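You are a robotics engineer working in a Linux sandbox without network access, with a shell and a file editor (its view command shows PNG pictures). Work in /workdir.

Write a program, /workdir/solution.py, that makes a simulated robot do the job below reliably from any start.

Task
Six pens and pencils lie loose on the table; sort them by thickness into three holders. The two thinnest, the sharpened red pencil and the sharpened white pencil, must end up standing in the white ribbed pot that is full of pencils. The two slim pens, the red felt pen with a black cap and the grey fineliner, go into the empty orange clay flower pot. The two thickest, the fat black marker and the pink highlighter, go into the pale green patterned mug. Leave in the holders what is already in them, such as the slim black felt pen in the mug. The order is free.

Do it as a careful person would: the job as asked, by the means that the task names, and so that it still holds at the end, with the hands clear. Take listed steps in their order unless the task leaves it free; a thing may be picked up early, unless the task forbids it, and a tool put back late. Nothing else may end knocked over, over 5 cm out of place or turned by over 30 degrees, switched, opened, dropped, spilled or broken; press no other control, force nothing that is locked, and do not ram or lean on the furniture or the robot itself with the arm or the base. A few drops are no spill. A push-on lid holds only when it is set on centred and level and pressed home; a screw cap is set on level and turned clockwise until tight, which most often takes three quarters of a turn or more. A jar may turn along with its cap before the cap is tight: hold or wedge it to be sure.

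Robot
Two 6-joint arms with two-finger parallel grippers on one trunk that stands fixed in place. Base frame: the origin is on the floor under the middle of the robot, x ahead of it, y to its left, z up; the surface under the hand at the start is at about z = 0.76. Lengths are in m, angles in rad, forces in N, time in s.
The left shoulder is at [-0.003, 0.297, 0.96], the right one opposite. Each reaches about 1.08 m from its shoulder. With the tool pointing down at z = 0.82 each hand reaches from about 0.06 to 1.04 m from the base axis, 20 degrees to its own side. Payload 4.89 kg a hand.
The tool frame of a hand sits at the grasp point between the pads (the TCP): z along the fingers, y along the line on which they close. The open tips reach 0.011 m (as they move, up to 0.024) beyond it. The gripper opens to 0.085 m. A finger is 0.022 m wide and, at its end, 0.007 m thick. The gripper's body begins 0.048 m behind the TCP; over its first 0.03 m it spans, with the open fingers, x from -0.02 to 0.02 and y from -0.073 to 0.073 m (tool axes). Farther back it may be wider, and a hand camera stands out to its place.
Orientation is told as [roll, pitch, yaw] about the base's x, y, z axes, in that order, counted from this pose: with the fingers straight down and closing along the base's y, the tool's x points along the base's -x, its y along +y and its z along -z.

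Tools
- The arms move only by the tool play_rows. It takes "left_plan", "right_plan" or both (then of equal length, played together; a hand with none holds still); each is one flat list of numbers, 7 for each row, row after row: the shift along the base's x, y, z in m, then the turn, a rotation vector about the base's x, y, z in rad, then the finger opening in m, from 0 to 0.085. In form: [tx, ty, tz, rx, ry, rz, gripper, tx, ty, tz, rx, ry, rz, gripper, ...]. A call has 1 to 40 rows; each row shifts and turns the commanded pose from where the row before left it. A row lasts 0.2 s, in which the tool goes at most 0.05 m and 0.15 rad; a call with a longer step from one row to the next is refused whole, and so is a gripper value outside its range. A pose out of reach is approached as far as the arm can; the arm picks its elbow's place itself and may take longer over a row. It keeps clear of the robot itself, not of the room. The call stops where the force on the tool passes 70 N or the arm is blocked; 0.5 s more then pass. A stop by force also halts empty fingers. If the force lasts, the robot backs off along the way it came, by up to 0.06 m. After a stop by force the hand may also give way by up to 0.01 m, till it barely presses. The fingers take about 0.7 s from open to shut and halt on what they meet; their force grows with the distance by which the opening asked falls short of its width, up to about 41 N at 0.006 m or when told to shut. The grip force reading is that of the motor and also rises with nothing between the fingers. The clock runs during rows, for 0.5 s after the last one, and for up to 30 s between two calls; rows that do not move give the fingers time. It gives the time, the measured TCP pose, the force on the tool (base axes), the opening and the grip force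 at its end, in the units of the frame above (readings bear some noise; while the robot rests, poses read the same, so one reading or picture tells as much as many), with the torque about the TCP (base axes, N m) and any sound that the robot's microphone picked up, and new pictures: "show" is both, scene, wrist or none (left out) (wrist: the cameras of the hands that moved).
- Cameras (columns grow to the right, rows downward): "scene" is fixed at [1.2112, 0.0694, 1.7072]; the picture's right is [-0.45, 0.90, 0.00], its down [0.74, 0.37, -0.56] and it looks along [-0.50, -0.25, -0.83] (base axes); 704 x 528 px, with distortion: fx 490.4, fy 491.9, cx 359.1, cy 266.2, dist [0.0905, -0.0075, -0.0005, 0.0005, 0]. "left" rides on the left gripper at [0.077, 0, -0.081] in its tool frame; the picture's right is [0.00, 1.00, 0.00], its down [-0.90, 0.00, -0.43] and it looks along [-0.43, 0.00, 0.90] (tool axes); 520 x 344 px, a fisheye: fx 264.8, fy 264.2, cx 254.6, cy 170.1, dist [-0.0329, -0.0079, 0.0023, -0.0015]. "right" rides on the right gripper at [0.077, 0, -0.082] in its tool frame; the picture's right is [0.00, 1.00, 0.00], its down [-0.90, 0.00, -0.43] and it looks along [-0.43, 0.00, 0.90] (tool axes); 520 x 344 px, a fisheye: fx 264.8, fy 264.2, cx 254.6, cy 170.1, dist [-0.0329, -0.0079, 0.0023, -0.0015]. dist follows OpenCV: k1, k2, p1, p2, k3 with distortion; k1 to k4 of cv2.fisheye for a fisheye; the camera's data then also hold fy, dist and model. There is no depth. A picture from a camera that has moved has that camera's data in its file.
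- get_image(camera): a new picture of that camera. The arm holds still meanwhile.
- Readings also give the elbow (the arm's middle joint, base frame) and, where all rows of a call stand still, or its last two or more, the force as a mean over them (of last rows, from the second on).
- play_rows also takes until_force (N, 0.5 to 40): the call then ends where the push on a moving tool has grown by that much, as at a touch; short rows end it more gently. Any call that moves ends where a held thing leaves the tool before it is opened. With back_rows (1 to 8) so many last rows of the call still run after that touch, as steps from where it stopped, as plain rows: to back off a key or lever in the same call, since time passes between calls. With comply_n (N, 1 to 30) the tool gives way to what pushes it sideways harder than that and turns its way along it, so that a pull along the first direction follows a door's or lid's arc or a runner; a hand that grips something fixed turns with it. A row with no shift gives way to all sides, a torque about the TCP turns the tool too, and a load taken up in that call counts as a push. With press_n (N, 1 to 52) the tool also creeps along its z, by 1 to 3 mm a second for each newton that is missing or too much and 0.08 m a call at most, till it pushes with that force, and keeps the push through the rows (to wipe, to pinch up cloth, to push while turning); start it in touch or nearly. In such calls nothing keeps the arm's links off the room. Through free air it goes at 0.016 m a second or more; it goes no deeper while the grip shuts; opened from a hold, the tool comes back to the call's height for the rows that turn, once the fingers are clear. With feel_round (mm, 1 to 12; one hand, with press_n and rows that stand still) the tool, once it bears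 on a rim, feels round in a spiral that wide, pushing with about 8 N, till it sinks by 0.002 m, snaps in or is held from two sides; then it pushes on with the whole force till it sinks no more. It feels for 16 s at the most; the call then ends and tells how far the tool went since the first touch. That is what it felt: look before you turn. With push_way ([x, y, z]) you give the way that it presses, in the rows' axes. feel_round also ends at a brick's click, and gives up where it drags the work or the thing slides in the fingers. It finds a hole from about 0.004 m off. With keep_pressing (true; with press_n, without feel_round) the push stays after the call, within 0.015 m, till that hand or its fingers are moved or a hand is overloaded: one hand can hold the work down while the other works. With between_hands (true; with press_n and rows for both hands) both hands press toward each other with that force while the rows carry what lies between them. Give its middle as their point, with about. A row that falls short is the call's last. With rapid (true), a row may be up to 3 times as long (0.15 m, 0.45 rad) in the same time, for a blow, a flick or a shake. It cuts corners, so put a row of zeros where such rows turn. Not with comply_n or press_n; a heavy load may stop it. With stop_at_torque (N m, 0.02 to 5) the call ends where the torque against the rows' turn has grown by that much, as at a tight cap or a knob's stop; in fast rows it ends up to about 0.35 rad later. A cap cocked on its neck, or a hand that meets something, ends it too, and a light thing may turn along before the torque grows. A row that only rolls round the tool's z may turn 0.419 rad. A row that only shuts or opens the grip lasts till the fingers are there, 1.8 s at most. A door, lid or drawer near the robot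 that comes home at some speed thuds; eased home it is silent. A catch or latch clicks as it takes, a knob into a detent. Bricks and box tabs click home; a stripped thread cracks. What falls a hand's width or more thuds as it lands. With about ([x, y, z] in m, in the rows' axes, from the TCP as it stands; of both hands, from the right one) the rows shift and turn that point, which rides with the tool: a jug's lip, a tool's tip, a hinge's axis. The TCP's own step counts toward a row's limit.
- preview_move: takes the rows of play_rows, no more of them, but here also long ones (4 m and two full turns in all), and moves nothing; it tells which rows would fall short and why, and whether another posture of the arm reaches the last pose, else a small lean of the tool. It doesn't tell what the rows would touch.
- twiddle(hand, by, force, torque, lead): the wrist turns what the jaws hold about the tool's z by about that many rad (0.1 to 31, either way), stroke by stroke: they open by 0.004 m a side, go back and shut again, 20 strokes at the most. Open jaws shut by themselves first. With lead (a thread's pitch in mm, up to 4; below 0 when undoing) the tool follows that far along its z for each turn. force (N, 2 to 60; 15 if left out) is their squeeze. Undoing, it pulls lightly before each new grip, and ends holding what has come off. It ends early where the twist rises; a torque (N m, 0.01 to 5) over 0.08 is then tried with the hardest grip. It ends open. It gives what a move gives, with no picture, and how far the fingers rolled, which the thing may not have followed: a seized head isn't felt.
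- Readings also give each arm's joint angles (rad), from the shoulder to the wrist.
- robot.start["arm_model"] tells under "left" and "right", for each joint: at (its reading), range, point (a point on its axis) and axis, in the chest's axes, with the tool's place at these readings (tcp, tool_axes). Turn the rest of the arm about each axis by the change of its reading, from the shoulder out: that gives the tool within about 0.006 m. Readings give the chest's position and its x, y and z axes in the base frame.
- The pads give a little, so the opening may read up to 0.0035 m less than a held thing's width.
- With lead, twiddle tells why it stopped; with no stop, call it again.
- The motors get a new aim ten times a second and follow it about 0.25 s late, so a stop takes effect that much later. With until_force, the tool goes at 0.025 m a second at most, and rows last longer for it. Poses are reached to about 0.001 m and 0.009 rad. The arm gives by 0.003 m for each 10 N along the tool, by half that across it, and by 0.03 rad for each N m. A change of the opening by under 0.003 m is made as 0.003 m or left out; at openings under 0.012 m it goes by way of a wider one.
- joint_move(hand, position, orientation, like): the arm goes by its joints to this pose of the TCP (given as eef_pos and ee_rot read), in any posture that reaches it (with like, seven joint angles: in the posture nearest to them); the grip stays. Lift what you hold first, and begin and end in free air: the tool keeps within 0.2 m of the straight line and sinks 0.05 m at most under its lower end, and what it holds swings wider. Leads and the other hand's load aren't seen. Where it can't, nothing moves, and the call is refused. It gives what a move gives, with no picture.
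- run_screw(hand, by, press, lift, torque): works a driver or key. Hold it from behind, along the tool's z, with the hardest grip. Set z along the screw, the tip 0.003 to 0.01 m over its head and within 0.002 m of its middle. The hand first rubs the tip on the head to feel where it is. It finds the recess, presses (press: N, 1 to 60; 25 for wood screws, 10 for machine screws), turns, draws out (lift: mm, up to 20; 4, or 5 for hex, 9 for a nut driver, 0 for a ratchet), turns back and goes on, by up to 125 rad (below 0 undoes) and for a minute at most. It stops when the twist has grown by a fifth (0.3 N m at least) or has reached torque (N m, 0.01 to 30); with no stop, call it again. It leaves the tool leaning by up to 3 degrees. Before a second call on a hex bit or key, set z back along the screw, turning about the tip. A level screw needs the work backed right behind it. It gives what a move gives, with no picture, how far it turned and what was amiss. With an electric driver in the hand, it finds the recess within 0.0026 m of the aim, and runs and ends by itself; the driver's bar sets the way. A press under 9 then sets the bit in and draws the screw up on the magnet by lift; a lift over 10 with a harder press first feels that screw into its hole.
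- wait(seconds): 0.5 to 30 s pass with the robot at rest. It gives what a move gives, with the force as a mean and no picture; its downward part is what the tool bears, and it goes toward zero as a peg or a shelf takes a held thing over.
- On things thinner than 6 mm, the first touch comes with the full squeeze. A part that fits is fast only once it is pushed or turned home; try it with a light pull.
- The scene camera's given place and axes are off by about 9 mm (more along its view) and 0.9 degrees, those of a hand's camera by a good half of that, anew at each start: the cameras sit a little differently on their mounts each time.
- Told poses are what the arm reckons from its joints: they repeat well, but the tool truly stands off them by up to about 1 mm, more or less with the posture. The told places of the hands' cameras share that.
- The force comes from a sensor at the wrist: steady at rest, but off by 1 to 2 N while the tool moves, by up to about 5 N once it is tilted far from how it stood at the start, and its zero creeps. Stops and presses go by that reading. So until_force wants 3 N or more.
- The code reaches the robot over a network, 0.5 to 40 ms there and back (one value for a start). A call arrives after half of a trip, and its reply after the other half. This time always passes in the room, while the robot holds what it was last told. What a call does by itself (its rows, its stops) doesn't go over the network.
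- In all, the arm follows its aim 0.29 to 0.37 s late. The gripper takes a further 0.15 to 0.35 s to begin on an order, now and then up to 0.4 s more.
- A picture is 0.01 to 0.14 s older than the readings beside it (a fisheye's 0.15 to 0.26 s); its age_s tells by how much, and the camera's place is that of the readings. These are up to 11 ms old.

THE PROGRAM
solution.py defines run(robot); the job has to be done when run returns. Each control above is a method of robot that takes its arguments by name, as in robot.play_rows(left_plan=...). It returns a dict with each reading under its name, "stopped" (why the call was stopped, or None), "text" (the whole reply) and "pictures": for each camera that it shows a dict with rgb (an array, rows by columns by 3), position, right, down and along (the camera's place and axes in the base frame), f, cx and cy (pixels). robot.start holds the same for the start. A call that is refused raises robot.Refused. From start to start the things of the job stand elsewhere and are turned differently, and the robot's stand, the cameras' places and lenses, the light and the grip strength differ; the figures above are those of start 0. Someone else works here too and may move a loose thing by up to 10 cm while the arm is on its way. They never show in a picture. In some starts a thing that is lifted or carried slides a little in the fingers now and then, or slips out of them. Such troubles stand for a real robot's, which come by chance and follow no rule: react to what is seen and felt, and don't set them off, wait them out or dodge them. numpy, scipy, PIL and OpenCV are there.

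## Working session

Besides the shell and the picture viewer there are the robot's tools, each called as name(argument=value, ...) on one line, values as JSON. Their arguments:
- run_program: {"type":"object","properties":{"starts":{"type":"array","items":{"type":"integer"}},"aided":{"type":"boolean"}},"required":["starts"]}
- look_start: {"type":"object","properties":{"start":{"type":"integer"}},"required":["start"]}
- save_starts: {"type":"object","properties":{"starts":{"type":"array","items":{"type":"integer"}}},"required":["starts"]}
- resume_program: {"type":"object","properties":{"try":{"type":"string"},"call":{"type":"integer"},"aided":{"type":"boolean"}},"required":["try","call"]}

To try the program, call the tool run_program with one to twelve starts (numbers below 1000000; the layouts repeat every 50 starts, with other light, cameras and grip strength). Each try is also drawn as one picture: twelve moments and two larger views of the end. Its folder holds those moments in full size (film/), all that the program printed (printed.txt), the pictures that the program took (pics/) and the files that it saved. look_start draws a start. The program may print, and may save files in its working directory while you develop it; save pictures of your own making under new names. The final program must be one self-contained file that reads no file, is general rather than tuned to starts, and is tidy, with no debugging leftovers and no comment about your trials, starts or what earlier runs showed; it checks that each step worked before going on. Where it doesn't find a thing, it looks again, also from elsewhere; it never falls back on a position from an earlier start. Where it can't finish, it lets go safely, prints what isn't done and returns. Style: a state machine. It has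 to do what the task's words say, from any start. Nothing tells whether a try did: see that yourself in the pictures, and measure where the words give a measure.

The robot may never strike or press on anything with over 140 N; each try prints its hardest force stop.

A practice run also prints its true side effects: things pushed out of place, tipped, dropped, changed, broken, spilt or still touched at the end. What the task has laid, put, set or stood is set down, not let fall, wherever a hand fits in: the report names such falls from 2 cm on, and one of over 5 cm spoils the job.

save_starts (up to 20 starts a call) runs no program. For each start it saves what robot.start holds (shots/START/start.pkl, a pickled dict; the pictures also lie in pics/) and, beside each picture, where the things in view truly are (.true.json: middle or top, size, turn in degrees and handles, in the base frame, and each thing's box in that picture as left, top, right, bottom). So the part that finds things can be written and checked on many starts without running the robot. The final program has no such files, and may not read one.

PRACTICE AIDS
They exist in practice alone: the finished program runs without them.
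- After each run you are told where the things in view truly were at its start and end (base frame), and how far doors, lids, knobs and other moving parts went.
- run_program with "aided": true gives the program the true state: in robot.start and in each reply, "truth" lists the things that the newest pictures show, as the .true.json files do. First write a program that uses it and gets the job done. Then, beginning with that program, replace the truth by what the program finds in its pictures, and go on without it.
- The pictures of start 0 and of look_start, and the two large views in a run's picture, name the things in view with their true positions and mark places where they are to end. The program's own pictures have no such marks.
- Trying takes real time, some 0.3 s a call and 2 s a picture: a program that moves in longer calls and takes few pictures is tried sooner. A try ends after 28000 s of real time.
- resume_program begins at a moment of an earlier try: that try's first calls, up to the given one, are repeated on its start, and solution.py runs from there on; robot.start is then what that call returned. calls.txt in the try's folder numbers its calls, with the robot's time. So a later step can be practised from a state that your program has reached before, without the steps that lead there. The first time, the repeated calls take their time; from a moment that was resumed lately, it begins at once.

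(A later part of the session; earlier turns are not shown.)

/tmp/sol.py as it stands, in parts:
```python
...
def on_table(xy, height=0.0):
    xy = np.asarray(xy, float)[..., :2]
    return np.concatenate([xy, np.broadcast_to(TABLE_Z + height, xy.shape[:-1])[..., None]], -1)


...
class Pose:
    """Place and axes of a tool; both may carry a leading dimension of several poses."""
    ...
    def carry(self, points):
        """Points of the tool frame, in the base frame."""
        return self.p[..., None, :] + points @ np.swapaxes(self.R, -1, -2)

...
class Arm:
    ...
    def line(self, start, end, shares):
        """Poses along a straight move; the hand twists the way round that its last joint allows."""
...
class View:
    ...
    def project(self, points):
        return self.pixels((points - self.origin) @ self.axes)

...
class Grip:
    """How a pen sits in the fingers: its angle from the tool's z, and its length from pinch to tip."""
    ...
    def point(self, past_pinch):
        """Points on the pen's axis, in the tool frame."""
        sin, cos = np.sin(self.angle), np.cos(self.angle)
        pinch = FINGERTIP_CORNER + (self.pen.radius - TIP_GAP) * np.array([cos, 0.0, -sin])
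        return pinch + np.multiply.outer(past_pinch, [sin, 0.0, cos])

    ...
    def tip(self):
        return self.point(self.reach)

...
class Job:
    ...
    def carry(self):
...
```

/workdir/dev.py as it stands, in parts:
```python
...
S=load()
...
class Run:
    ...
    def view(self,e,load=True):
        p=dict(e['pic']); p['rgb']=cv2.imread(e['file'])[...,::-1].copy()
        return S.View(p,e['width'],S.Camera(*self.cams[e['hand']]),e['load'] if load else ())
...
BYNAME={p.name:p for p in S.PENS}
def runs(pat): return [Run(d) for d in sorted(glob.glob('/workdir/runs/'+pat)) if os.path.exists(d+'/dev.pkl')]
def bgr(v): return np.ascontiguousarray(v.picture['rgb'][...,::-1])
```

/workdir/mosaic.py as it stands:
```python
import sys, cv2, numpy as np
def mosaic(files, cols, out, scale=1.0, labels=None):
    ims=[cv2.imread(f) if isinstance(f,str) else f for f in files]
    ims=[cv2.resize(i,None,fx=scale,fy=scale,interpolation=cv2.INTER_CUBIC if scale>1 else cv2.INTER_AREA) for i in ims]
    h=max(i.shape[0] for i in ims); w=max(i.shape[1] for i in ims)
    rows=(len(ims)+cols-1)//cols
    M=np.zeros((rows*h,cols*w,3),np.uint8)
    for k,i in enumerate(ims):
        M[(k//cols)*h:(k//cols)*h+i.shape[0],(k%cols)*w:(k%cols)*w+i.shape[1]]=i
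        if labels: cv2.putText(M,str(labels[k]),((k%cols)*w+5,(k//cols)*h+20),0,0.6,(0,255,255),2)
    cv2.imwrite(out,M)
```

View /workdir/v/x.png

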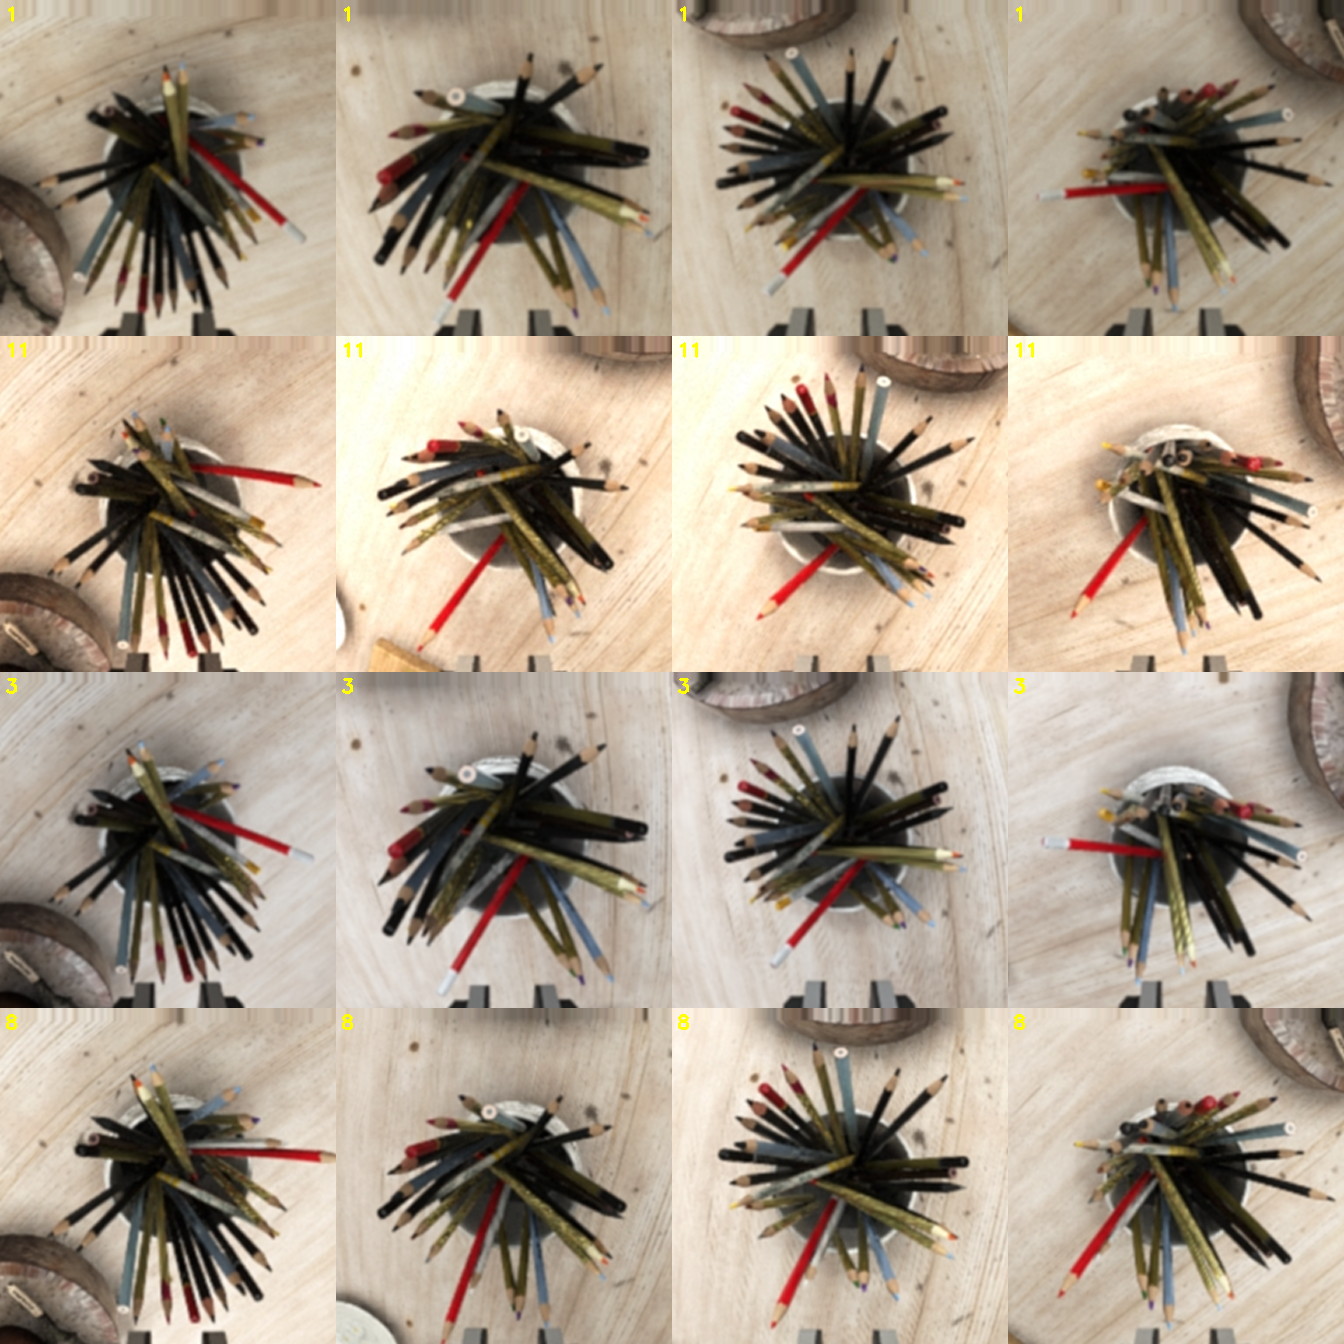

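```bash
cd /workdir; for d in runs/009*; do echo $(basename $d) $(grep -h ' lower ' $d/trace.txt | grep short | sed 's/.*short \([-0-9.]*\).*/\1/') '|' $(grep -h '\] plan ' $d/trace.txt | sed 's/.*s) a//; s/ end/e/; s/ skew/s/') ; done
cat > t_h.py <<'E'
from dev import *
import sys
KEY={"pink highlighter": "highlighter", "black marker": "marker", "grey fineliner": "fineliner","red felt pen": "felt pen", "white pencil": "pencil with a white lead", "red pencil": "pencil with a red lead"}
def things(e): 
    T=e['truth'] or []
    return T if isinstance(T,list) else T['things']
if __name__=='__main__':
  for R in runs(sys.argv[1]):
    row=[]
    for nm,key in KEY.items():
        out=[]
        for e in R.looks:
            if e['pen']==nm and e['state'] in('pinch','aim','lower'):
                P=S.Pose(*e['pose']); g=S.Grip(BYNAME[nm],*e['grip']); mid=g.point(g.reach-g.pen.length/2)
                T=[(np.array(t['centre'])-P.p)@P.R-mid for t in things(e) if t['name']==key]
                if not T: out.append(None); continue
                d=min(T,key=np.linalg.norm); s,c=np.sin(g.angle),np.cos(g.angle)
                out.append(np.array([d@[s,0,c],d@[c,0,-s],d[1]])*1e3)
        f=lambda d:'-' if d is None else f'{d[0]:.0f},{d[1]:.0f},{d[2]:.0f}'
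        row.append('/'.join(f(d) for d in out))
    print(R.s,' | '.join(row))
E
python t_h.py '009*'
```

```text
009_start1 3.3 2.6 3.0 2.9 1.2 -3.2 | 38e1s0.0 32e0s0.0 45e0s0.0 45e0s0.0 45e1s0.0 45e1s-0.14
009_start10 2.1 2.1 4.1 1.3 -2.4 -3.0 | 45e0s0.0 38e0s0.0 45e0s0.0 38e0s0.0 45e0s0.0 45e0s0.0
009_start11 -0.7 -1.0 0.6 -0.8 1.9 -1.0 | 38e0s0.14 38e0s0.0 45e0s0.0 45e0s0.0 45e1s0.0 55e1s0.0
009_start12 0.5 -0.3 1.9 -0.7 1.2 -1.1 | 45e0s0.0 45e1s0.0 45e0s0.0 38e0s0.0 45e1s0.0 45e1s0.0
009_start3 2.0 0.2 3.7 1.4 1.6 -0.8 | 45e1s0.0 32e0s0.14 45e1s0.0 38e0s0.0 65e1s0.0 45e1s0.0
009_start5 1.9 -0.4 2.4 0.6 -1.1 -1.4 | 45e0s0.14 32e1s0.0 45e0s0.0 38e0s0.0 45e0s0.0 45e0s0.0
009_start6 0.5 -1.3 -1.3 -0.1 0.4 -1.6 | 38e0s0.0 45e0s0.0 45e0s0.0 45e0s0.0 45e1s0.0 45e1s0.0
009_start7 -0.6 -2.8 -0.9 -1.6 -4.3 -5.2 | 45e0s0.0 45e0s0.0 45e1s0.0 38e0s0.0 45e0s-0.14 45e0s0.0
009_start8 -0.9 -1.9 3.0 -1.5 -2.4 -3.3 | 38e0s0.0 32e1s0.0 45e0s0.0 38e0s0.0 45e0s0.0 38e1s0.0
009_start9 -1.0 -2.6 -1.2 -1.8 -1.3 -3.8 | 38e0s0.14 32e0s0.0 45e0s0.0 38e0s0.0 45e0s0.0 45e0s0.0
1 -12,0,1/-11,0,1/-12,1,0/-11,1,1 | -12,-0,1/-12,-0,1/-12,-0,0/-11,-0,0 | -3,-1,0/-4,-1,0/-4,-1,1/-3,-1,1 | -4,0,1/-4,-0,1/-4,-0,1/-4,-1,1 | 1,-1,-4/1,-1,-3/1,-0,-2/1,1,-2 | 0,-1,-8/-0,-0,-7/0,0,-5/1,-2,-3
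10 -13,-0,-1/-13,-1,-1/-12,0,-0/-12,-1,0 | -13,-1,-1/-13,-1,-1/-13,-1,-0/-12,-1,-0 | -3,-1,-2/-4,-0,-2/-4,-2,-1/-3,-2,-0 | -5,-0,-2/-5,-1,-1/-5,-1,-1/-5,-1,-1 | -2,-0,0/-2,-1,1/-2,-3,-0/-1,-3,-0 | -1,-0,1/-2,-1,1/-1,-3,0/-1,-2,-0
11 -15,0,2/-14,-1,2/-15,0,2/-15,1,2 | -15,-1,-1/-15,-0,-1/-15,-0,-1/-15,-0,-0 | -6,-1,-0/-6,-1,-0/-6,-0,-0/-5,-1,-0 | -7,0,-1/-7,-0,-1/-7,-0,-1/-6,0,-0 | 3,0,-5/4,0,-4/3,-0,-4/3,-0,-4 | 0,-0,-2/0,-0,-2/0,-1,-2/-0,-1,-2
12 -16,0,0/-16,0,-0/-16,-0,-0/-16,-0,0 | -14,-1,0/-15,-0,0/-14,-1,1/-14,-0,1 | -5,-1,-1/-4,-1,-0/-4,-1,-1/-4,-0,-0 | -7,-0,0/-7,-1,0/-7,-2,0/-7,-1,-0 | 1,-1,-2/1,-1,-2/2,-2,-2/1,-2,-1 | -1,-1,-2/-1,-1,-1/0,-1,-2/0,-2,-2
3 -13,-0,0/-13,-0,1/-12,0,-0/-12,1,-0 | -15,-1,-1/-15,-0,-1/-15,0,-1/-13,0,-1 | -3,-1,0/-3,-1,1/-2,-1,0/-3,-1,0 | -5,-0,0/-5,-1,-0/-4,-1,1/-4,-1,-0 | 2,0,-1/2,-0,-1/2,-1,-0/2,-1,-1 | 1,0,-1/1,0,-1/1,-0,-0/0,-0,-0
5 -14,-0,1/-13,-0,1/-14,1,1/-13,0,1 | -15,-1,1/-15,0,1/-14,-1,1/-14,-1,1 | -4,-1,0/-4,-1,0/-4,-1,0/-4,-1,0 | -6,-0,1/-6,-1,1/-6,-1,1/-6,-1,0 | -1,-0,1/-2,-1,1/-1,-1,0/-1,-1,1 | -2,-0,1/-1,-1,1/-2,-1,1/-1,-3,-0
6 -16,-0,1/-16,-1,0/-16,-1,-0/-15,-1,0 | -15,-0,-0/-15,1,-0/-15,1,-0/-15,0,-0 | -7,-0,-1/-7,0,-1/-8,-1,-0/-8,-1,-0 | -7,0,-1/-7,-0,-1/-7,-1,0/-7,-1,-0 | 0,-1,-0/1,-1,-0/1,-0,-1/1,0,-1 | -0,-0,-1/-1,-1,-1/-0,-1,-0/-1,2,-2
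7 -15,-0,0/-16,0,0/-15,0,1/-15,1,0 | -17,-1,-0/-17,-1,-1/-17,0,1/-17,1,1 | -7,-1,-0/-7,-1,-0/-7,-1,-1/-7,-1,-0 | -8,0,1/-8,-0,0/-8,-1,0/-8,-1,1 | -2,-1,-5/-2,-1,-6/-2,-1,-6/-2,-1,-5 | -3,0,-2/-3,-0,-3/-4,-1,-3/-3,-1,-2
8 -16,0,1/-15,0,0/-16,-0,1/-16,-0,0 | -16,-0,0/-16,-0,1/-16,-0,1/-16,-0,-0 | -5,-1,0/-5,-1,-0/-5,-1,-0/-6,-1,0 | -7,0,1/-7,-1,0/-7,-1,-0/-8,-0,-0 | -3,-1,-3/-2,-1,-4/-2,-1,-1/-2,-1,-0 | -2,-0,-2/-2,-1,-2/-2,-1,-1/-2,-1,-1
9 -16,0,2/-15,0,2/-16,-0,2/-15,-0,1 | -17,-1,1/-17,-0,1/-16,-1,0/-16,-1,-0 | -7,-1,1/-7,-1,0/-7,-1,0/-7,-0,0 | -7,0,1/-7,-1,1/-8,0,0/-8,-1,1 | -1,-0,-1/-1,-1,-1/-1,-1,-1/-1,-1,-2 | -4,-1,-1/-3,-1,-0/-4,-0,-0/-3,-1,-1
```

```bash
cd /workdir; cat > t_x.py <<'E'
from dev import *
ims=[];lab=[]
for st,ss in (('pinch',(1,11)),('aim',(1,11,3,8))):
  for R in runs('009*'):
    if R.s not in ss: continue
    for pen in S.PENS:
        e=[e for e in R.looks if e['state']==st and e['pen']==pen.name][-1]
        v=R.view(e); g=S.Grip(pen,*e['grip']); P=S.Pose(*e['pose'])
        im=cv2.resize(bgr(v),None,fx=1.3,fy=1.3,interpolation=cv2.INTER_CUBIC)
        for d in (g.reach,0,g.reach-pen.length):
            u=v.project(P.carry(g.point(d)[None]))[0]*1.3
            cv2.line(im,(int(u[0])+28,int(u[1])),(int(u[0])+40,int(u[1])),(0,255,0),1)
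        ims.append(im[20:,int(u[0])-50:int(u[0])+50]); lab.append(R.s)
mosaic(ims,12,'v/x.png',1.0,lab)
E
python t_x.py
```

```text
(no output)
```

View /workdir/v/x.png

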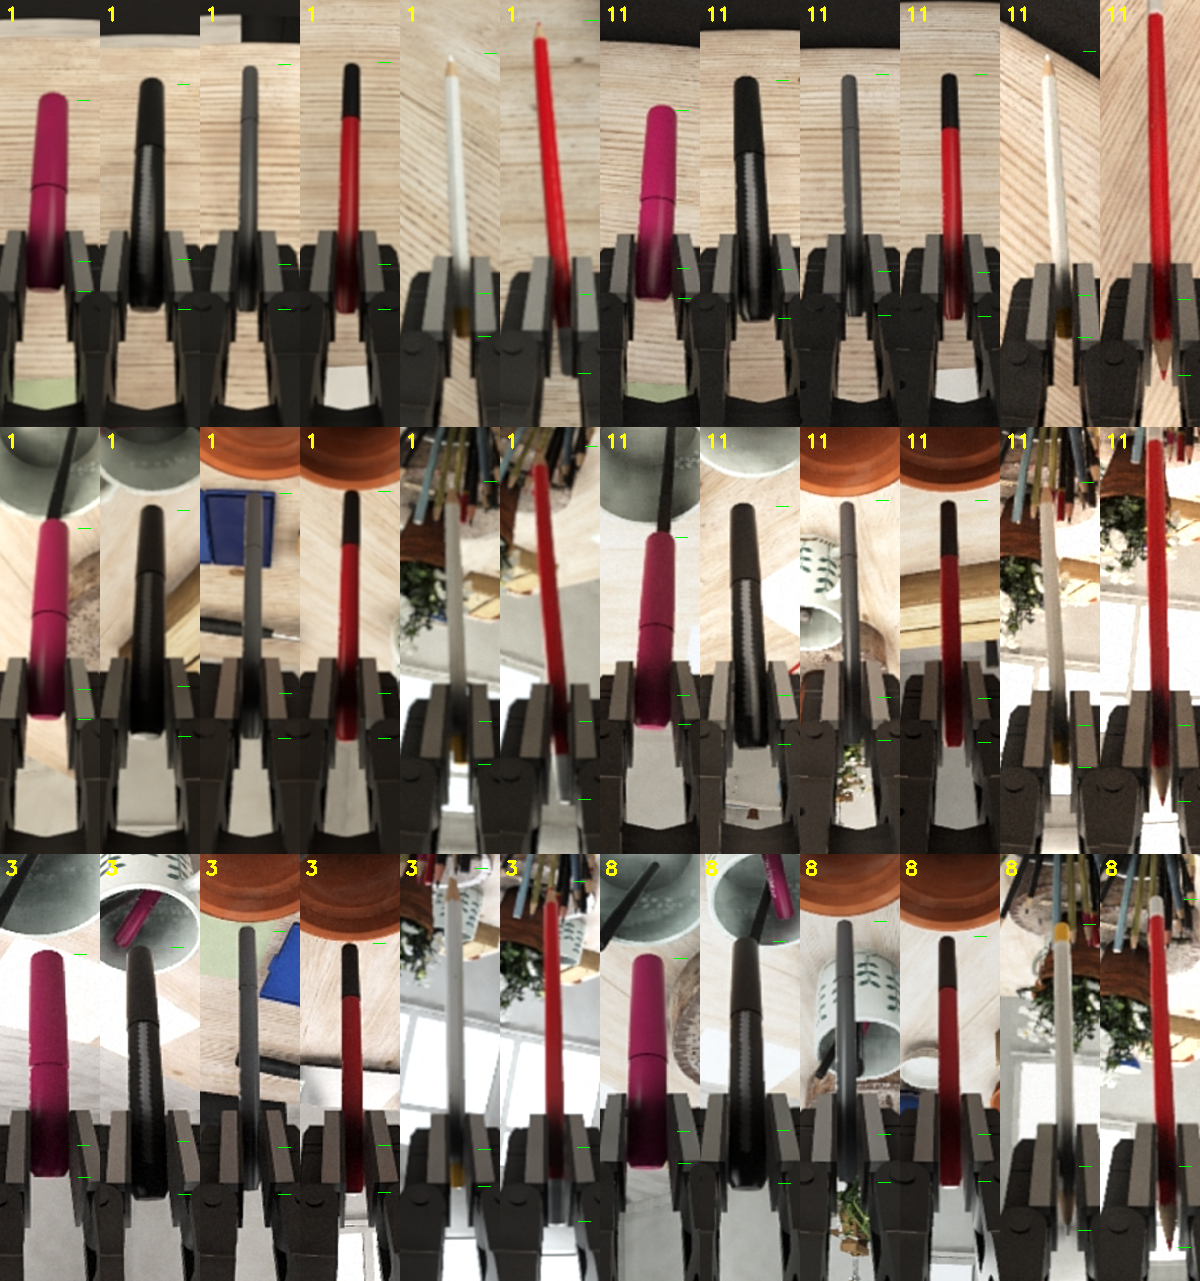

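run_program(starts=[13,14,15,16,17,18,19,20])

```text
start 13: the program ran to its end; ended at 350 s after 195 calls; force stops 0; side effects: none; picture: runs/010_start13/film.png
truly, at the start (base frame, m): pencil with a red lead middle [0.611, 0.272, 0.764], turned 26.0 degrees; pencil pot top [0.849, 0.338, 0.767], turned -90.0 degrees; round wooden stand middle [0.885, 0.097, 0.787], turned -90.0 degrees; pencil with a white lead middle [0.539, 0.455, 0.763], turned -143.0 degrees; marker middle [0.414, -0.15, 0.767], turned -90.0 degrees; mug with a seedling pattern middle [0.799, -0.113, 0.809], turned -131.0 degrees; highlighter middle [0.394, -0.28, 0.768], turned -90.0 degrees; felt pen middle [0.405, 0.1, 0.765], turned -90.0 degrees; new clay pot middle [0.701, -0.471, 0.81], turned -116.0 degrees; fineliner middle [0.335, -0.02, 0.764], turned -90.0 degrees; front left viola flower middle [0.829, 0.101, 0.978], turned -90.0 degrees; lowest front viola flower middle [0.818, 0.081, 0.958], turned -90.0 degrees; mount board card middle [0.515, -0.26, 0.761], turned -87.0 degrees; high middle viola flower middle [0.862, 0.08, 1.011], turned -90.0 degrees; felt pen cap middle [0.357, 0.1, 0.765], turned -90.0 degrees; right-hand viola flower middle [0.849, 0.042, 0.99], turned -90.0 degrees
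truly, at the end (base frame, m): pencil with a red lead middle [0.856, 0.374, 0.829], turned -142.0 degrees; pencil pot top [0.849, 0.338, 0.767], turned -90.0 degrees; round wooden stand middle [0.885, 0.097, 0.787], turned -90.0 degrees; pencil with a white lead middle [0.873, 0.374, 0.831], turned -125.0 degrees; marker middle [0.826, -0.109, 0.844], turned 29.0 degrees; mug with a seedling pattern middle [0.799, -0.113, 0.809], turned -131.0 degrees; felt pen middle [0.706, -0.499, 0.829], turned 168.0 degrees; new clay pot middle [0.701, -0.471, 0.81], turned -116.0 degrees; fineliner middle [0.708, -0.447, 0.828], turned -29.0 degrees; rubber mallet middle [0.32, -0.491, 0.779], turned -90.0 degrees; rubber stamp middle [0.5, -0.55, 0.799], turned -90.0 degrees; claw hammer middle [0.351, 0.825, 0.773], turned -90.0 degrees; ink pad middle [0.505, -0.457, 0.766], turned 0.0 degrees; twig plant label middle [0.613, 0.647, 0.766], turned -158.0 degrees; ink pad lid middle [0.505, -0.383, 0.762], turned to 180.0 degrees (shut 0.0, open 180.0); shavings tray middle [0.55, -0.82, 0.79], turned -90.0 degrees
truly, parts that move: ink pad lid turns from 0 (shut) to 180 (open) degrees: 180 at the start, 180 to 180 on the way, 180 at the end; kitchen scale tare button slides from 0 (shut) to 2 (open) mm: -0 at the start, -0 to -0 on the way, -0 at the end
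states 57 tries [1, 1, 1, 1, 1, 1]

start 14: the program ran to its end; ended at 377 s after 199 calls; force stops 0; side effects: none; picture: runs/010_start14/film.png
truly, at the start (base frame, m): pencil with a red lead middle [0.641, 0.503, 0.764], turned -77.0 degrees; pencil pot top [0.849, 0.338, 0.767], turned -90.0 degrees; round wooden stand middle [0.885, 0.097, 0.787], turned -90.0 degrees; pencil with a white lead middle [0.315, 0.302, 0.763], turned 129.0 degrees; marker middle [0.414, -0.15, 0.767], turned -90.0 degrees; mug with a seedling pattern middle [0.912, -0.102, 0.809], turned -107.0 degrees; highlighter middle [0.394, -0.28, 0.768], turned -90.0 degrees; felt pen middle [0.405, 0.1, 0.765], turned -90.0 degrees; new clay pot middle [0.808, -0.379, 0.81], turned -56.0 degrees; fineliner middle [0.335, -0.02, 0.764], turned -90.0 degrees; mount board card middle [0.515, -0.26, 0.761], turned -87.0 degrees; scribbled paper sheet middle [0.569, 0.016, 0.76], its own corners [[0.489, 0.116, 0.76], [0.501, -0.093, 0.76], [0.649, -0.085, 0.76], [0.637, 0.125, 0.76]], 100% lying open; right-hand viola flower middle [0.849, 0.042, 0.99], turned -90.0 degrees; lowest front viola flower middle [0.818, 0.081, 0.958], turned -90.0 degrees; marker cap middle [0.363, -0.15, 0.768], turned -90.0 degrees; front left viola flower middle [0.829, 0.101, 0.978], turned -90.0 degrees
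truly, at the end (base frame, m): pencil with a red lead middle [0.851, 0.386, 0.846], turned -82.0 degrees; pencil pot top [0.849, 0.338, 0.767], turned -90.0 degrees; round wooden stand middle [0.885, 0.097, 0.787], turned -90.0 degrees; pencil with a white lead middle [0.855, 0.362, 0.815], turned -155.0 degrees; marker middle [0.934, -0.09, 0.844], turned -15.0 degrees; mug with a seedling pattern middle [0.912, -0.102, 0.809], turned -107.0 degrees; highlighter middle [0.909, -0.073, 0.81], turned -25.0 degrees; felt pen middle [0.805, -0.348, 0.83], turned -17.0 degrees; new clay pot middle [0.808, -0.379, 0.81], turned -56.0 degrees; fineliner middle [0.815, -0.356, 0.827], turned -12.0 degrees; rubber mallet middle [0.32, -0.491, 0.779], turned -90.0 degrees; rubber stamp middle [0.5, -0.55, 0.799], turned -90.0 degrees; claw hammer middle [0.351, 0.825, 0.773], turned -90.0 degrees; ink pad middle [0.505, -0.457, 0.766], turned 0.0 degrees; twig plant label middle [0.613, 0.647, 0.766], turned -158.0 degrees; ink pad lid middle [0.505, -0.383, 0.762], turned to 180.0 degrees (shut 0.0, open 180.0)
truly, parts that move: ink pad lid turns from 0 (shut) to 180 (open) degrees: 180 at the start, 180 to 180 on the way, 180 at the end; front right nail slides from 0 (shut) to 20 (open) mm: 0 at the start, 0 to 0 on the way, 0 at the end; front left nail slides from 0 (shut) to 20 (open) mm: 0 at the start, 0 to 0 on the way, 0 at the end
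states 57 tries [1, 1, 1, 1, 1, 1]

start 15: the program ran to its end; ended at 338 s after 196 calls; force stops 0; side effects: none; picture: runs/010_start15/film.png
truly, at the start (base frame, m): pencil with a red lead middle [0.736, 0.447, 0.764], turned -62.0 degrees; round wooden stand middle [0.935, 0.097, 0.787], turned -90.0 degrees; pencil with a white lead middle [0.345, 0.25, 0.763], turned 175.0 degrees; marker middle [0.464, -0.15, 0.767], turned -90.0 degrees; mug with a seedling pattern middle [1.017, -0.108, 0.809], turned 171.0 degrees; highlighter middle [0.444, -0.28, 0.768], turned -90.0 degrees; felt pen middle [0.455, 0.1, 0.765], turned -90.0 degrees; new clay pot middle [0.796, -0.248, 0.81], turned 118.0 degrees; fineliner middle [0.385, -0.02, 0.764], turned -90.0 degrees; front left viola flower middle [0.879, 0.101, 0.978], turned -90.0 degrees; lowest front viola flower middle [0.868, 0.081, 0.958], turned -90.0 degrees; high middle viola flower middle [0.912, 0.08, 1.011], turned -90.0 degrees; mount board card middle [0.565, -0.26, 0.761], turned -87.0 degrees; marker cap middle [0.413, -0.15, 0.768], turned -90.0 degrees; highlighter cap middle [0.409, -0.28, 0.768], turned -90.0 degrees; right-hand viola flower middle [0.899, 0.042, 0.99], turned -90.0 degrees
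truly, at the end (base frame, m): pencil with a red lead middle [0.903, 0.385, 0.844], turned -102.0 degrees; pencil pot top [0.899, 0.338, 0.767], turned -90.0 degrees; round wooden stand middle [0.935, 0.097, 0.787], turned -90.0 degrees; pencil with a white lead middle [0.926, 0.368, 0.826], turned -169.0 degrees; marker middle [1.033, -0.13, 0.844], turned -30.0 degrees; mug with a seedling pattern middle [1.017, -0.108, 0.809], turned 171.0 degrees; highlighter middle [1.029, -0.103, 0.828], turned -74.0 degrees; felt pen middle [0.797, -0.277, 0.829], turned -134.0 degrees; new clay pot middle [0.796, -0.248, 0.81], turned 118.0 degrees; fineliner middle [0.773, -0.249, 0.826], turned 106.0 degrees; rubber mallet middle [0.37, -0.491, 0.779], turned -90.0 degrees; claw hammer middle [0.401, 0.825, 0.773], turned -90.0 degrees; rubber stamp middle [0.55, -0.55, 0.799], turned -90.0 degrees; ink pad middle [0.555, -0.457, 0.766], turned 0.0 degrees; ink pad lid middle [0.555, -0.383, 0.762], turned to 180.0 degrees (shut 0.0, open 180.0)
truly, parts that move: ink pad lid turns from 0 (shut) to 180 (open) degrees: 180 at the start, 180 to 180 on the way, 180 at the end; front left nail slides from 0 (shut) to 20 (open) mm: 0 at the start, 0 to 0 on the way, 0 at the end; back left nail slides from 0 (shut) to 20 (open) mm: 0 at the start, 0 to 0 on the way, 0 at the end
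states 57 tries [1, 1, 1, 1, 1, 1]

start 16: the program ran to its end; ended at 343 s after 196 calls; force stops 0; side effects: none; picture: runs/010_start16/film.png
truly, at the start (base frame, m): pencil with a red lead middle [0.73, 0.525, 0.764], turned 144.0 degrees; pencil pot top [0.899, 0.338, 0.767], turned -90.0 degrees; round wooden stand middle [0.935, 0.097, 0.787], turned -90.0 degrees; pencil with a white lead middle [0.396, 0.474, 0.763], turned 100.0 degrees; marker middle [0.464, -0.15, 0.767], turned -90.0 degrees; mug with a seedling pattern middle [0.954, -0.099, 0.809], turned -102.0 degrees; highlighter middle [0.444, -0.28, 0.768], turned -90.0 degrees; felt pen middle [0.455, 0.1, 0.765], turned -90.0 degrees; new clay pot middle [0.75, -0.293, 0.81], turned 17.0 degrees; fineliner middle [0.385, -0.02, 0.764], turned -90.0 degrees; mount board card middle [0.565, -0.26, 0.761], turned -87.0 degrees; marker cap middle [0.413, -0.15, 0.768], turned -90.0 degrees; highlighter cap middle [0.409, -0.28, 0.768], turned -90.0 degrees
truly, at the end (base frame, m): pencil with a red lead middle [0.913, 0.385, 0.849], turned 80.0 degrees; pencil pot top [0.899, 0.338, 0.767], turned -90.0 degrees; round wooden stand middle [0.935, 0.097, 0.787], turned -90.0 degrees; pencil with a white lead middle [0.902, 0.374, 0.824], turned -108.0 degrees; marker middle [0.967, -0.097, 0.844], turned -60.0 degrees; mug with a seedling pattern middle [0.954, -0.099, 0.809], turned -102.0 degrees; highlighter middle [0.962, -0.071, 0.827], turned -33.0 degrees; felt pen middle [0.758, -0.311, 0.817], turned -59.0 degrees; new clay pot middle [0.75, -0.293, 0.81], turned 17.0 degrees; fineliner middle [0.751, -0.267, 0.827], turned -13.0 degrees; rubber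 mallet middle [0.37, -0.491, 0.779], turned -90.0 degrees; claw hammer middle [0.401, 0.825, 0.773], turned -90.0 degrees; rubber stamp middle [0.55, -0.55, 0.799], turned -90.0 degrees; ink pad middle [0.555, -0.457, 0.766], turned 0.0 degrees
truly, parts that move: ink pad lid turns from 0 (shut) to 180 (open) degrees: 180 at the start, 180 to 180 on the way, 180 at the end; front left nail slides from 0 (shut) to 20 (open) mm: 0 at the start, 0 to 0 on the way, 0 at the end
states 57 tries [1, 1, 1, 1, 1, 1]

start 17: the program ran to its end; ended at 329 s after 195 calls; force stops 0; side effects: none; picture: runs/010_start17/film.png
truly, at the start (base frame, m): pencil with a red lead middle [0.404, 0.36, 0.764], turned -89.0 degrees; round wooden stand middle [0.885, 0.047, 0.787], turned -90.0 degrees; pencil with a white lead middle [0.502, 0.48, 0.763], turned -11.0 degrees; marker middle [0.414, -0.2, 0.767], turned -90.0 degrees; mug with a seedling pattern middle [0.81, -0.191, 0.809], turned -104.0 degrees; highlighter middle [0.394, -0.33, 0.768], turned -90.0 degrees; felt pen middle [0.405, 0.05, 0.765], turned -90.0 degrees; new clay pot middle [0.844, -0.358, 0.81], turned -116.0 degrees; fineliner middle [0.335, -0.07, 0.764], turned -90.0 degrees; pencil with a black lead middle [0.812, 0.268, 0.834], turned 9.0 degrees; pencil with a sky blue lead middle [0.82, 0.324, 0.843], turned 131.0 degrees; pencil with a dark grey lead middle [0.814, 0.277, 0.825], turned 13.0 degrees; pencil with a violet lead middle [0.827, 0.328, 0.842], turned 112.0 degrees; hb graphite pencil middle [0.825, 0.25, 0.839], turned -130.0 degrees; nine-b graphite pencil middle [0.817, 0.287, 0.825], turned -166.0 degrees; pencil with a light blue lead middle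 [0.822, 0.307, 0.827], turned 167.0 degrees
truly, at the end (base frame, m): pencil with a red lead middle [0.853, 0.336, 0.847], turned -113.0 degrees; pencil pot top [0.849, 0.288, 0.767], turned -90.0 degrees; round wooden stand middle [0.885, 0.047, 0.787], turned -90.0 degrees; pencil with a white lead middle [0.862, 0.329, 0.83], turned 58.0 degrees; marker middle [0.82, -0.191, 0.844], turned -166.0 degrees; mug with a seedling pattern middle [0.81, -0.191, 0.809], turned -104.0 degrees; highlighter middle [0.832, -0.163, 0.825], turned -29.0 degrees; felt pen middle [0.824, -0.335, 0.83], turned 31.0 degrees; new clay pot middle [0.844, -0.358, 0.81], turned -116.0 degrees; fineliner middle [0.864, -0.37, 0.826], turned -119.0 degrees; rubber mallet middle [0.32, -0.541, 0.779], turned -90.0 degrees; claw hammer middle [0.351, 0.775, 0.773], turned -90.0 degrees; rubber stamp middle [0.5, -0.6, 0.799], turned -90.0 degrees; ink pad middle [0.505, -0.507, 0.766], turned 0.0 degrees; ink pad lid middle [0.505, -0.433, 0.762], turned to 180.0 degrees (shut 0.0, open 180.0); twig plant label middle [0.613, 0.597, 0.766], turned -158.0 degrees
truly, parts that move: ink pad lid turns from 0 (shut) to 180 (open) degrees: 180 at the start, 180 to 180 on the way, 180 at the end; front left nail slides from 0 (shut) to 20 (open) mm: 0 at the start, 0 to 0 on the way, 0 at the end; front right nail slides from 0 (shut) to 20 (open) mm: 0 at the start, 0 to 0 on the way, 0 at the end
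states 57 tries [1, 1, 1, 1, 1, 1]

start 18: the program ran to its end; ended at 371 s after 203 calls; force stops 0; side effects: pencil charcoal was pushed out of place; picture: runs/010_start18/film.png
truly, at the start (base frame, m): pencil with a red lead middle [0.537, 0.292, 0.764], turned 129.0 degrees; pencil pot top [0.849, 0.288, 0.767], turned -90.0 degrees; round wooden stand middle [0.885, 0.047, 0.787], turned -90.0 degrees; pencil with a white lead middle [0.61, 0.126, 0.763], turned 6.0 degrees; marker middle [0.414, -0.2, 0.767], turned -90.0 degrees; mug with a seedling pattern middle [0.947, -0.198, 0.809], turned -90.0 degrees; highlighter middle [0.394, -0.33, 0.768], turned -90.0 degrees; felt pen middle [0.405, 0.05, 0.765], turned -90.0 degrees; new clay pot middle [0.757, -0.465, 0.81], turned -4.0 degrees; fineliner middle [0.335, -0.07, 0.764], turned -90.0 degrees; front left viola flower middle [0.829, 0.051, 0.978], turned -90.0 degrees; lowest front viola flower middle [0.818, 0.031, 0.958], turned -90.0 degrees; high middle viola flower middle [0.862, 0.03, 1.011], turned -90.0 degrees; right-hand viola flower middle [0.849, -0.008, 0.99], turned -90.0 degrees; low left viola flower middle [0.903, 0.114, 0.951], turned -90.0 degrees; scribbled paper sheet middle [0.569, -0.034, 0.76], its own corners [[0.489, 0.066, 0.76], [0.501, -0.143, 0.76], [0.649, -0.135, 0.76], [0.637, 0.075, 0.76]], 100% lying open
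truly, at the end (base frame, m): pencil with a red lead middle [0.853, 0.328, 0.845], turned 108.0 degrees; pencil pot top [0.849, 0.288, 0.767], turned -90.0 degrees; round wooden stand middle [0.885, 0.047, 0.787], turned -90.0 degrees; pencil with a white lead middle [0.853, 0.325, 0.825], turned -85.0 degrees; marker middle [0.93, -0.182, 0.834], turned -2.0 degrees; mug with a seedling pattern middle [0.947, -0.198, 0.809], turned -90.0 degrees; highlighter middle [0.951, -0.18, 0.828], turned -14.0 degrees; felt pen middle [0.742, -0.492, 0.83], turned -168.0 degrees; new clay pot middle [0.757, -0.465, 0.81], turned -4.0 degrees; fineliner middle [0.77, -0.441, 0.828], turned -31.0 degrees; rubber mallet middle [0.32, -0.541, 0.779], turned -90.0 degrees; claw hammer middle [0.351, 0.775, 0.773], turned -90.0 degrees; rubber stamp middle [0.5, -0.6, 0.799], turned -90.0 degrees; ink pad middle [0.505, -0.507, 0.766], turned 0.0 degrees; ink pad lid middle [0.505, -0.433, 0.762], turned to 180.0 degrees (shut 0.0, open 180.0); twig plant label middle [0.613, 0.597, 0.766], turned -158.0 degrees
truly, parts that move: ink pad lid turns from 0 (shut) to 180 (open) degrees: 180 at the start, 180 to 180 on the way, 180 at the end; front left nail slides from 0 (shut) to 20 (open) mm: 0 at the start, 0 to 0 on the way, 0 at the end; back left nail slides from 0 (shut) to 20 (open) mm: 0 at the start, 0 to 0 on the way, 0 at the end; front right nail slides from 0 (shut) to 20 (open) mm: 0 at the start, 0 to 0 on the way, 0 at the end
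lower: the pen did not reach the holder's floor
states 61 tries [1, 1, 1, 1, 1, 2]

start 19: the program ran to its end; ended at 327 s after 196 calls; force stops 0; side effects: none; picture: runs/010_start19/film.png
truly, at the start (base frame, m): pencil with a red lead middle [0.675, 0.432, 0.764], turned 12.0 degrees; pencil pot top [0.849, 0.238, 0.767], turned -90.0 degrees; round wooden stand middle [0.885, -0.003, 0.787], turned -90.0 degrees; pencil with a white lead middle [0.38, 0.236, 0.763], turned -53.0 degrees; marker middle [0.414, -0.25, 0.767], turned -90.0 degrees; mug with a seedling pattern middle [0.815, -0.229, 0.809], turned -159.0 degrees; highlighter middle [0.394, -0.38, 0.768], turned -90.0 degrees; felt pen middle [0.405, 0.0, 0.765], turned -90.0 degrees; new clay pot middle [0.754, -0.446, 0.81], turned 52.0 degrees; fineliner middle [0.335, -0.12, 0.764], turned -90.0 degrees; mount board card middle [0.515, -0.36, 0.761], turned -87.0 degrees; front left viola flower middle [0.829, 0.001, 0.978], turned -90.0 degrees; lowest front viola flower middle [0.818, -0.019, 0.958], turned -90.0 degrees; ink pad lid middle [0.505, -0.483, 0.762], turned to 180.0 degrees (shut 0.0, open 180.0); high middle viola flower middle [0.862, -0.02, 1.011], turned -90.0 degrees; felt pen cap middle [0.867, -0.222, 0.861], turned 76.0 degrees
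truly, at the end (base frame, m): pencil with a red lead middle [0.851, 0.285, 0.844], turned 81.0 degrees; pencil pot top [0.849, 0.238, 0.767], turned -90.0 degrees; round wooden stand middle [0.885, -0.003, 0.787], turned -90.0 degrees; pencil with a white lead middle [0.865, 0.277, 0.83], turned 67.0 degrees; marker middle [0.825, -0.239, 0.844], turned -130.0 degrees; mug with a seedling pattern middle [0.815, -0.229, 0.809], turned -159.0 degrees; highlighter middle [0.816, -0.211, 0.822], turned 85.0 degrees; felt pen middle [0.763, -0.42, 0.829], turned -45.0 degrees; new clay pot middle [0.754, -0.446, 0.81], turned 52.0 degrees; fineliner middle [0.729, -0.45, 0.827], turned 90.0 degrees; rubber mallet middle [0.32, -0.591, 0.779], turned -90.0 degrees; claw hammer middle [0.351, 0.725, 0.773], turned -90.0 degrees; rubber stamp middle [0.5, -0.65, 0.799], turned -90.0 degrees; ink pad middle [0.505, -0.557, 0.766], turned 0.0 degrees; ink pad lid middle [0.505, -0.483, 0.762], turned to 180.0 degrees (shut 0.0, open 180.0); twig plant label middle [0.612, 0.547, 0.766], turned -158.0 degrees
truly, parts that move: ink pad lid turns from 0 (shut) to 180 (open) degrees: 180 at the start, 180 to 180 on the way, 180 at the end
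states 57 tries [1, 1, 1, 1, 1, 1]

start 20: the program ran to its end; ended at 344 s after 196 calls; force stops 0; side effects: none; picture: runs/010_start20/film.png
truly, at the start (base frame, m): pencil with a red lead middle [0.615, 0.221, 0.764], turned -147.0 degrees; pencil pot top [0.849, 0.288, 0.767], turned -90.0 degrees; round wooden stand middle [0.885, 0.047, 0.787], turned -90.0 degrees; pencil with a white lead middle [0.441, 0.121, 0.763], turned 2.0 degrees; marker middle [0.414, -0.2, 0.767], turned -90.0 degrees; mug with a seedling pattern middle [0.869, -0.165, 0.809], turned -139.0 degrees; highlighter middle [0.394, -0.33, 0.768], turned -90.0 degrees; felt pen middle [0.405, 0.05, 0.765], turned -90.0 degrees; new clay pot middle [0.739, -0.395, 0.81], turned -21.0 degrees; fineliner middle [0.335, -0.07, 0.764], turned -90.0 degrees; front left viola flower middle [0.829, 0.051, 0.978], turned -90.0 degrees; mount board card middle [0.515, -0.31, 0.761], turned -87.0 degrees; lowest front viola flower middle [0.818, 0.031, 0.958], turned -90.0 degrees; right-hand viola flower middle [0.849, -0.008, 0.99], turned -90.0 degrees; high middle viola flower middle [0.862, 0.03, 1.011], turned -90.0 degrees; ink pad lid middle [0.505, -0.433, 0.762], turned to 180.0 degrees (shut 0.0, open 180.0)
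truly, at the end (base frame, m): pencil with a red lead middle [0.855, 0.335, 0.844], turned 75.0 degrees; pencil pot top [0.849, 0.288, 0.767], turned -90.0 degrees; round wooden stand middle [0.885, 0.047, 0.787], turned -90.0 degrees; pencil with a white lead middle [0.862, 0.329, 0.83], turned 88.0 degrees; marker middle [0.894, -0.16, 0.844], turned 1.0 degrees; mug with a seedling pattern middle [0.869, -0.165, 0.809], turned -139.0 degrees; felt pen middle [0.757, -0.378, 0.827], turned -43.0 degrees; new clay pot middle [0.739, -0.395, 0.81], turned -21.0 degrees; fineliner middle [0.713, -0.395, 0.827], turned 105.0 degrees; rubber mallet middle [0.32, -0.541, 0.779], turned -90.0 degrees; rubber stamp middle [0.5, -0.6, 0.799], turned -90.0 degrees; ink pad middle [0.505, -0.507, 0.766], turned 0.0 degrees; ink pad lid middle [0.505, -0.433, 0.762], turned to 180.0 degrees (shut 0.0, open 180.0); twig plant label middle [0.626, 0.673, 0.765], turned 169.0 degrees
truly, parts that move: ink pad lid turns from 0 (shut) to 180 (open) degrees: 180 at the start, 180 to 180 on the way, 180 at the end
states 57 tries [1, 1, 1, 1, 1, 1]
```

```bash
cd /workdir; tail -22 runs/010_start18/trace.txt; cat > t_x.py <<'E'
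from dev import *
ims=[];lab=[]
for R in runs('010_start18'):
    L=[e for e in R.looks if e['pen'] in('red pencil','white pencil')]
    for e in L:
        if e['state'] in ('approach',) : continue
        v=R.view(e); im=bgr(v)
        if e['state'] in('confirm','choose'):
            c=v.project(S.on_table(e['stands']['white ribbed pot'],0.07)).astype(int)
            im=cv2.getRectSubPix(im,(260,260),(float(c[0]),float(c[1])))
        elif e['state']=='pinch': continue
        else: im=im[:260,130:390]
        ims.append(im); lab.append(e['state']+' '+e['pen'][:3])
        if e['state']=='lower':
            up=e['berth'][2]; g=S.Grip(BYNAME[e['pen']],*e['grip']); tip=S.Pose(*e['berth'][:2]).carry(g.tip[None])[0]-[*e['stands']['white ribbed pot'],.76]
            print(e['pen'],np.round(tip*1e3),round(np.degrees(np.arccos(up[2]))),round(np.degrees(np.arctan2(up[1],up[0]))),e['stands']['white ribbed pot'], np.round(e['berth'][1],2).tolist())
mosaic(ims,6,'v/x.png',0.9,lab)
E
python t_x.py
```

```text
[142|255s] approach white pencil -> pinch (0.1s) 
[149|264s] pinch white pencil -> carry (0.0s) w 6.8 a45.0 reach 117.0
[150|271s] carry white pencil -> aim (0.4s) cost 7.39 up [0.04 0.24 0.97]
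[151|271s] aim white pencil -> lower (0.0s) w 6.8 a45.0 reach 117.0
[154|281s] lower white pencil -> release (0.0s) short -1.0 F [ 1.1 -1.9  1.8]
[157|286s] release white pencil -> confirm (0.0s) 
[167|300s] confirm white pencil -> choose (0.8s) 
[167|300s] choose red pencil -> plan (0.0s) 
[167|300s] plan red pencil -> approach (1.1s) a45 end0 skew0.0
[171|306s] approach red pencil -> pinch (0.1s) 
[178|314s] pinch red pencil -> carry (0.0s) w 7.2 a45.0 reach 144.0
[179|320s] carry red pencil -> aim (0.4s) cost 9.56 up [0.07 0.4  0.91]
[180|320s] aim red pencil -> lower (0.0s) w 7.2 a45.0 reach 144.0
[184|333s] lower red pencil -> recover (0.1s) short 208.8 F [ 0.8 -3.   0.7]
[184|333s] recover red pencil -> carry (0.0s) 
[185|335s] carry red pencil -> aim (0.4s) cost 10.22 up [0.04 0.24 0.97]
[186|335s] aim red pencil -> lower (0.0s) w 7.6 a45.0 reach 144.0
[189|346s] lower red pencil -> release (0.0s) short -4.8 F [ 0.8 -1.7  2.1]
[192|351s] release red pencil -> confirm (0.0s) 
[202|365s] confirm red pencil -> choose (0.8s) 
[202|365s] choose red pencil -> finish (0.0s) 
[203|371s] finish red pencil -> None (0.0s) 
white pencil [ 8. 20.  7.] 14 80 [0.849  0.2845] [[-0.04, 1.0, -0.02], [0.52, -0.0, -0.86], [-0.85, -0.04, -0.52]]
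red pencil [-12.   8.   7.] 24 80 [0.8485 0.285 ] [[-0.27, 0.95, 0.17], [0.34, 0.25, -0.91], [-0.9, -0.18, -0.39]]
red pencil [-4. 24.  7.] 14 80 [0.8485 0.285 ] [[-0.22, 0.96, 0.16], [0.49, 0.26, -0.83], [-0.84, -0.1, -0.53]]
```

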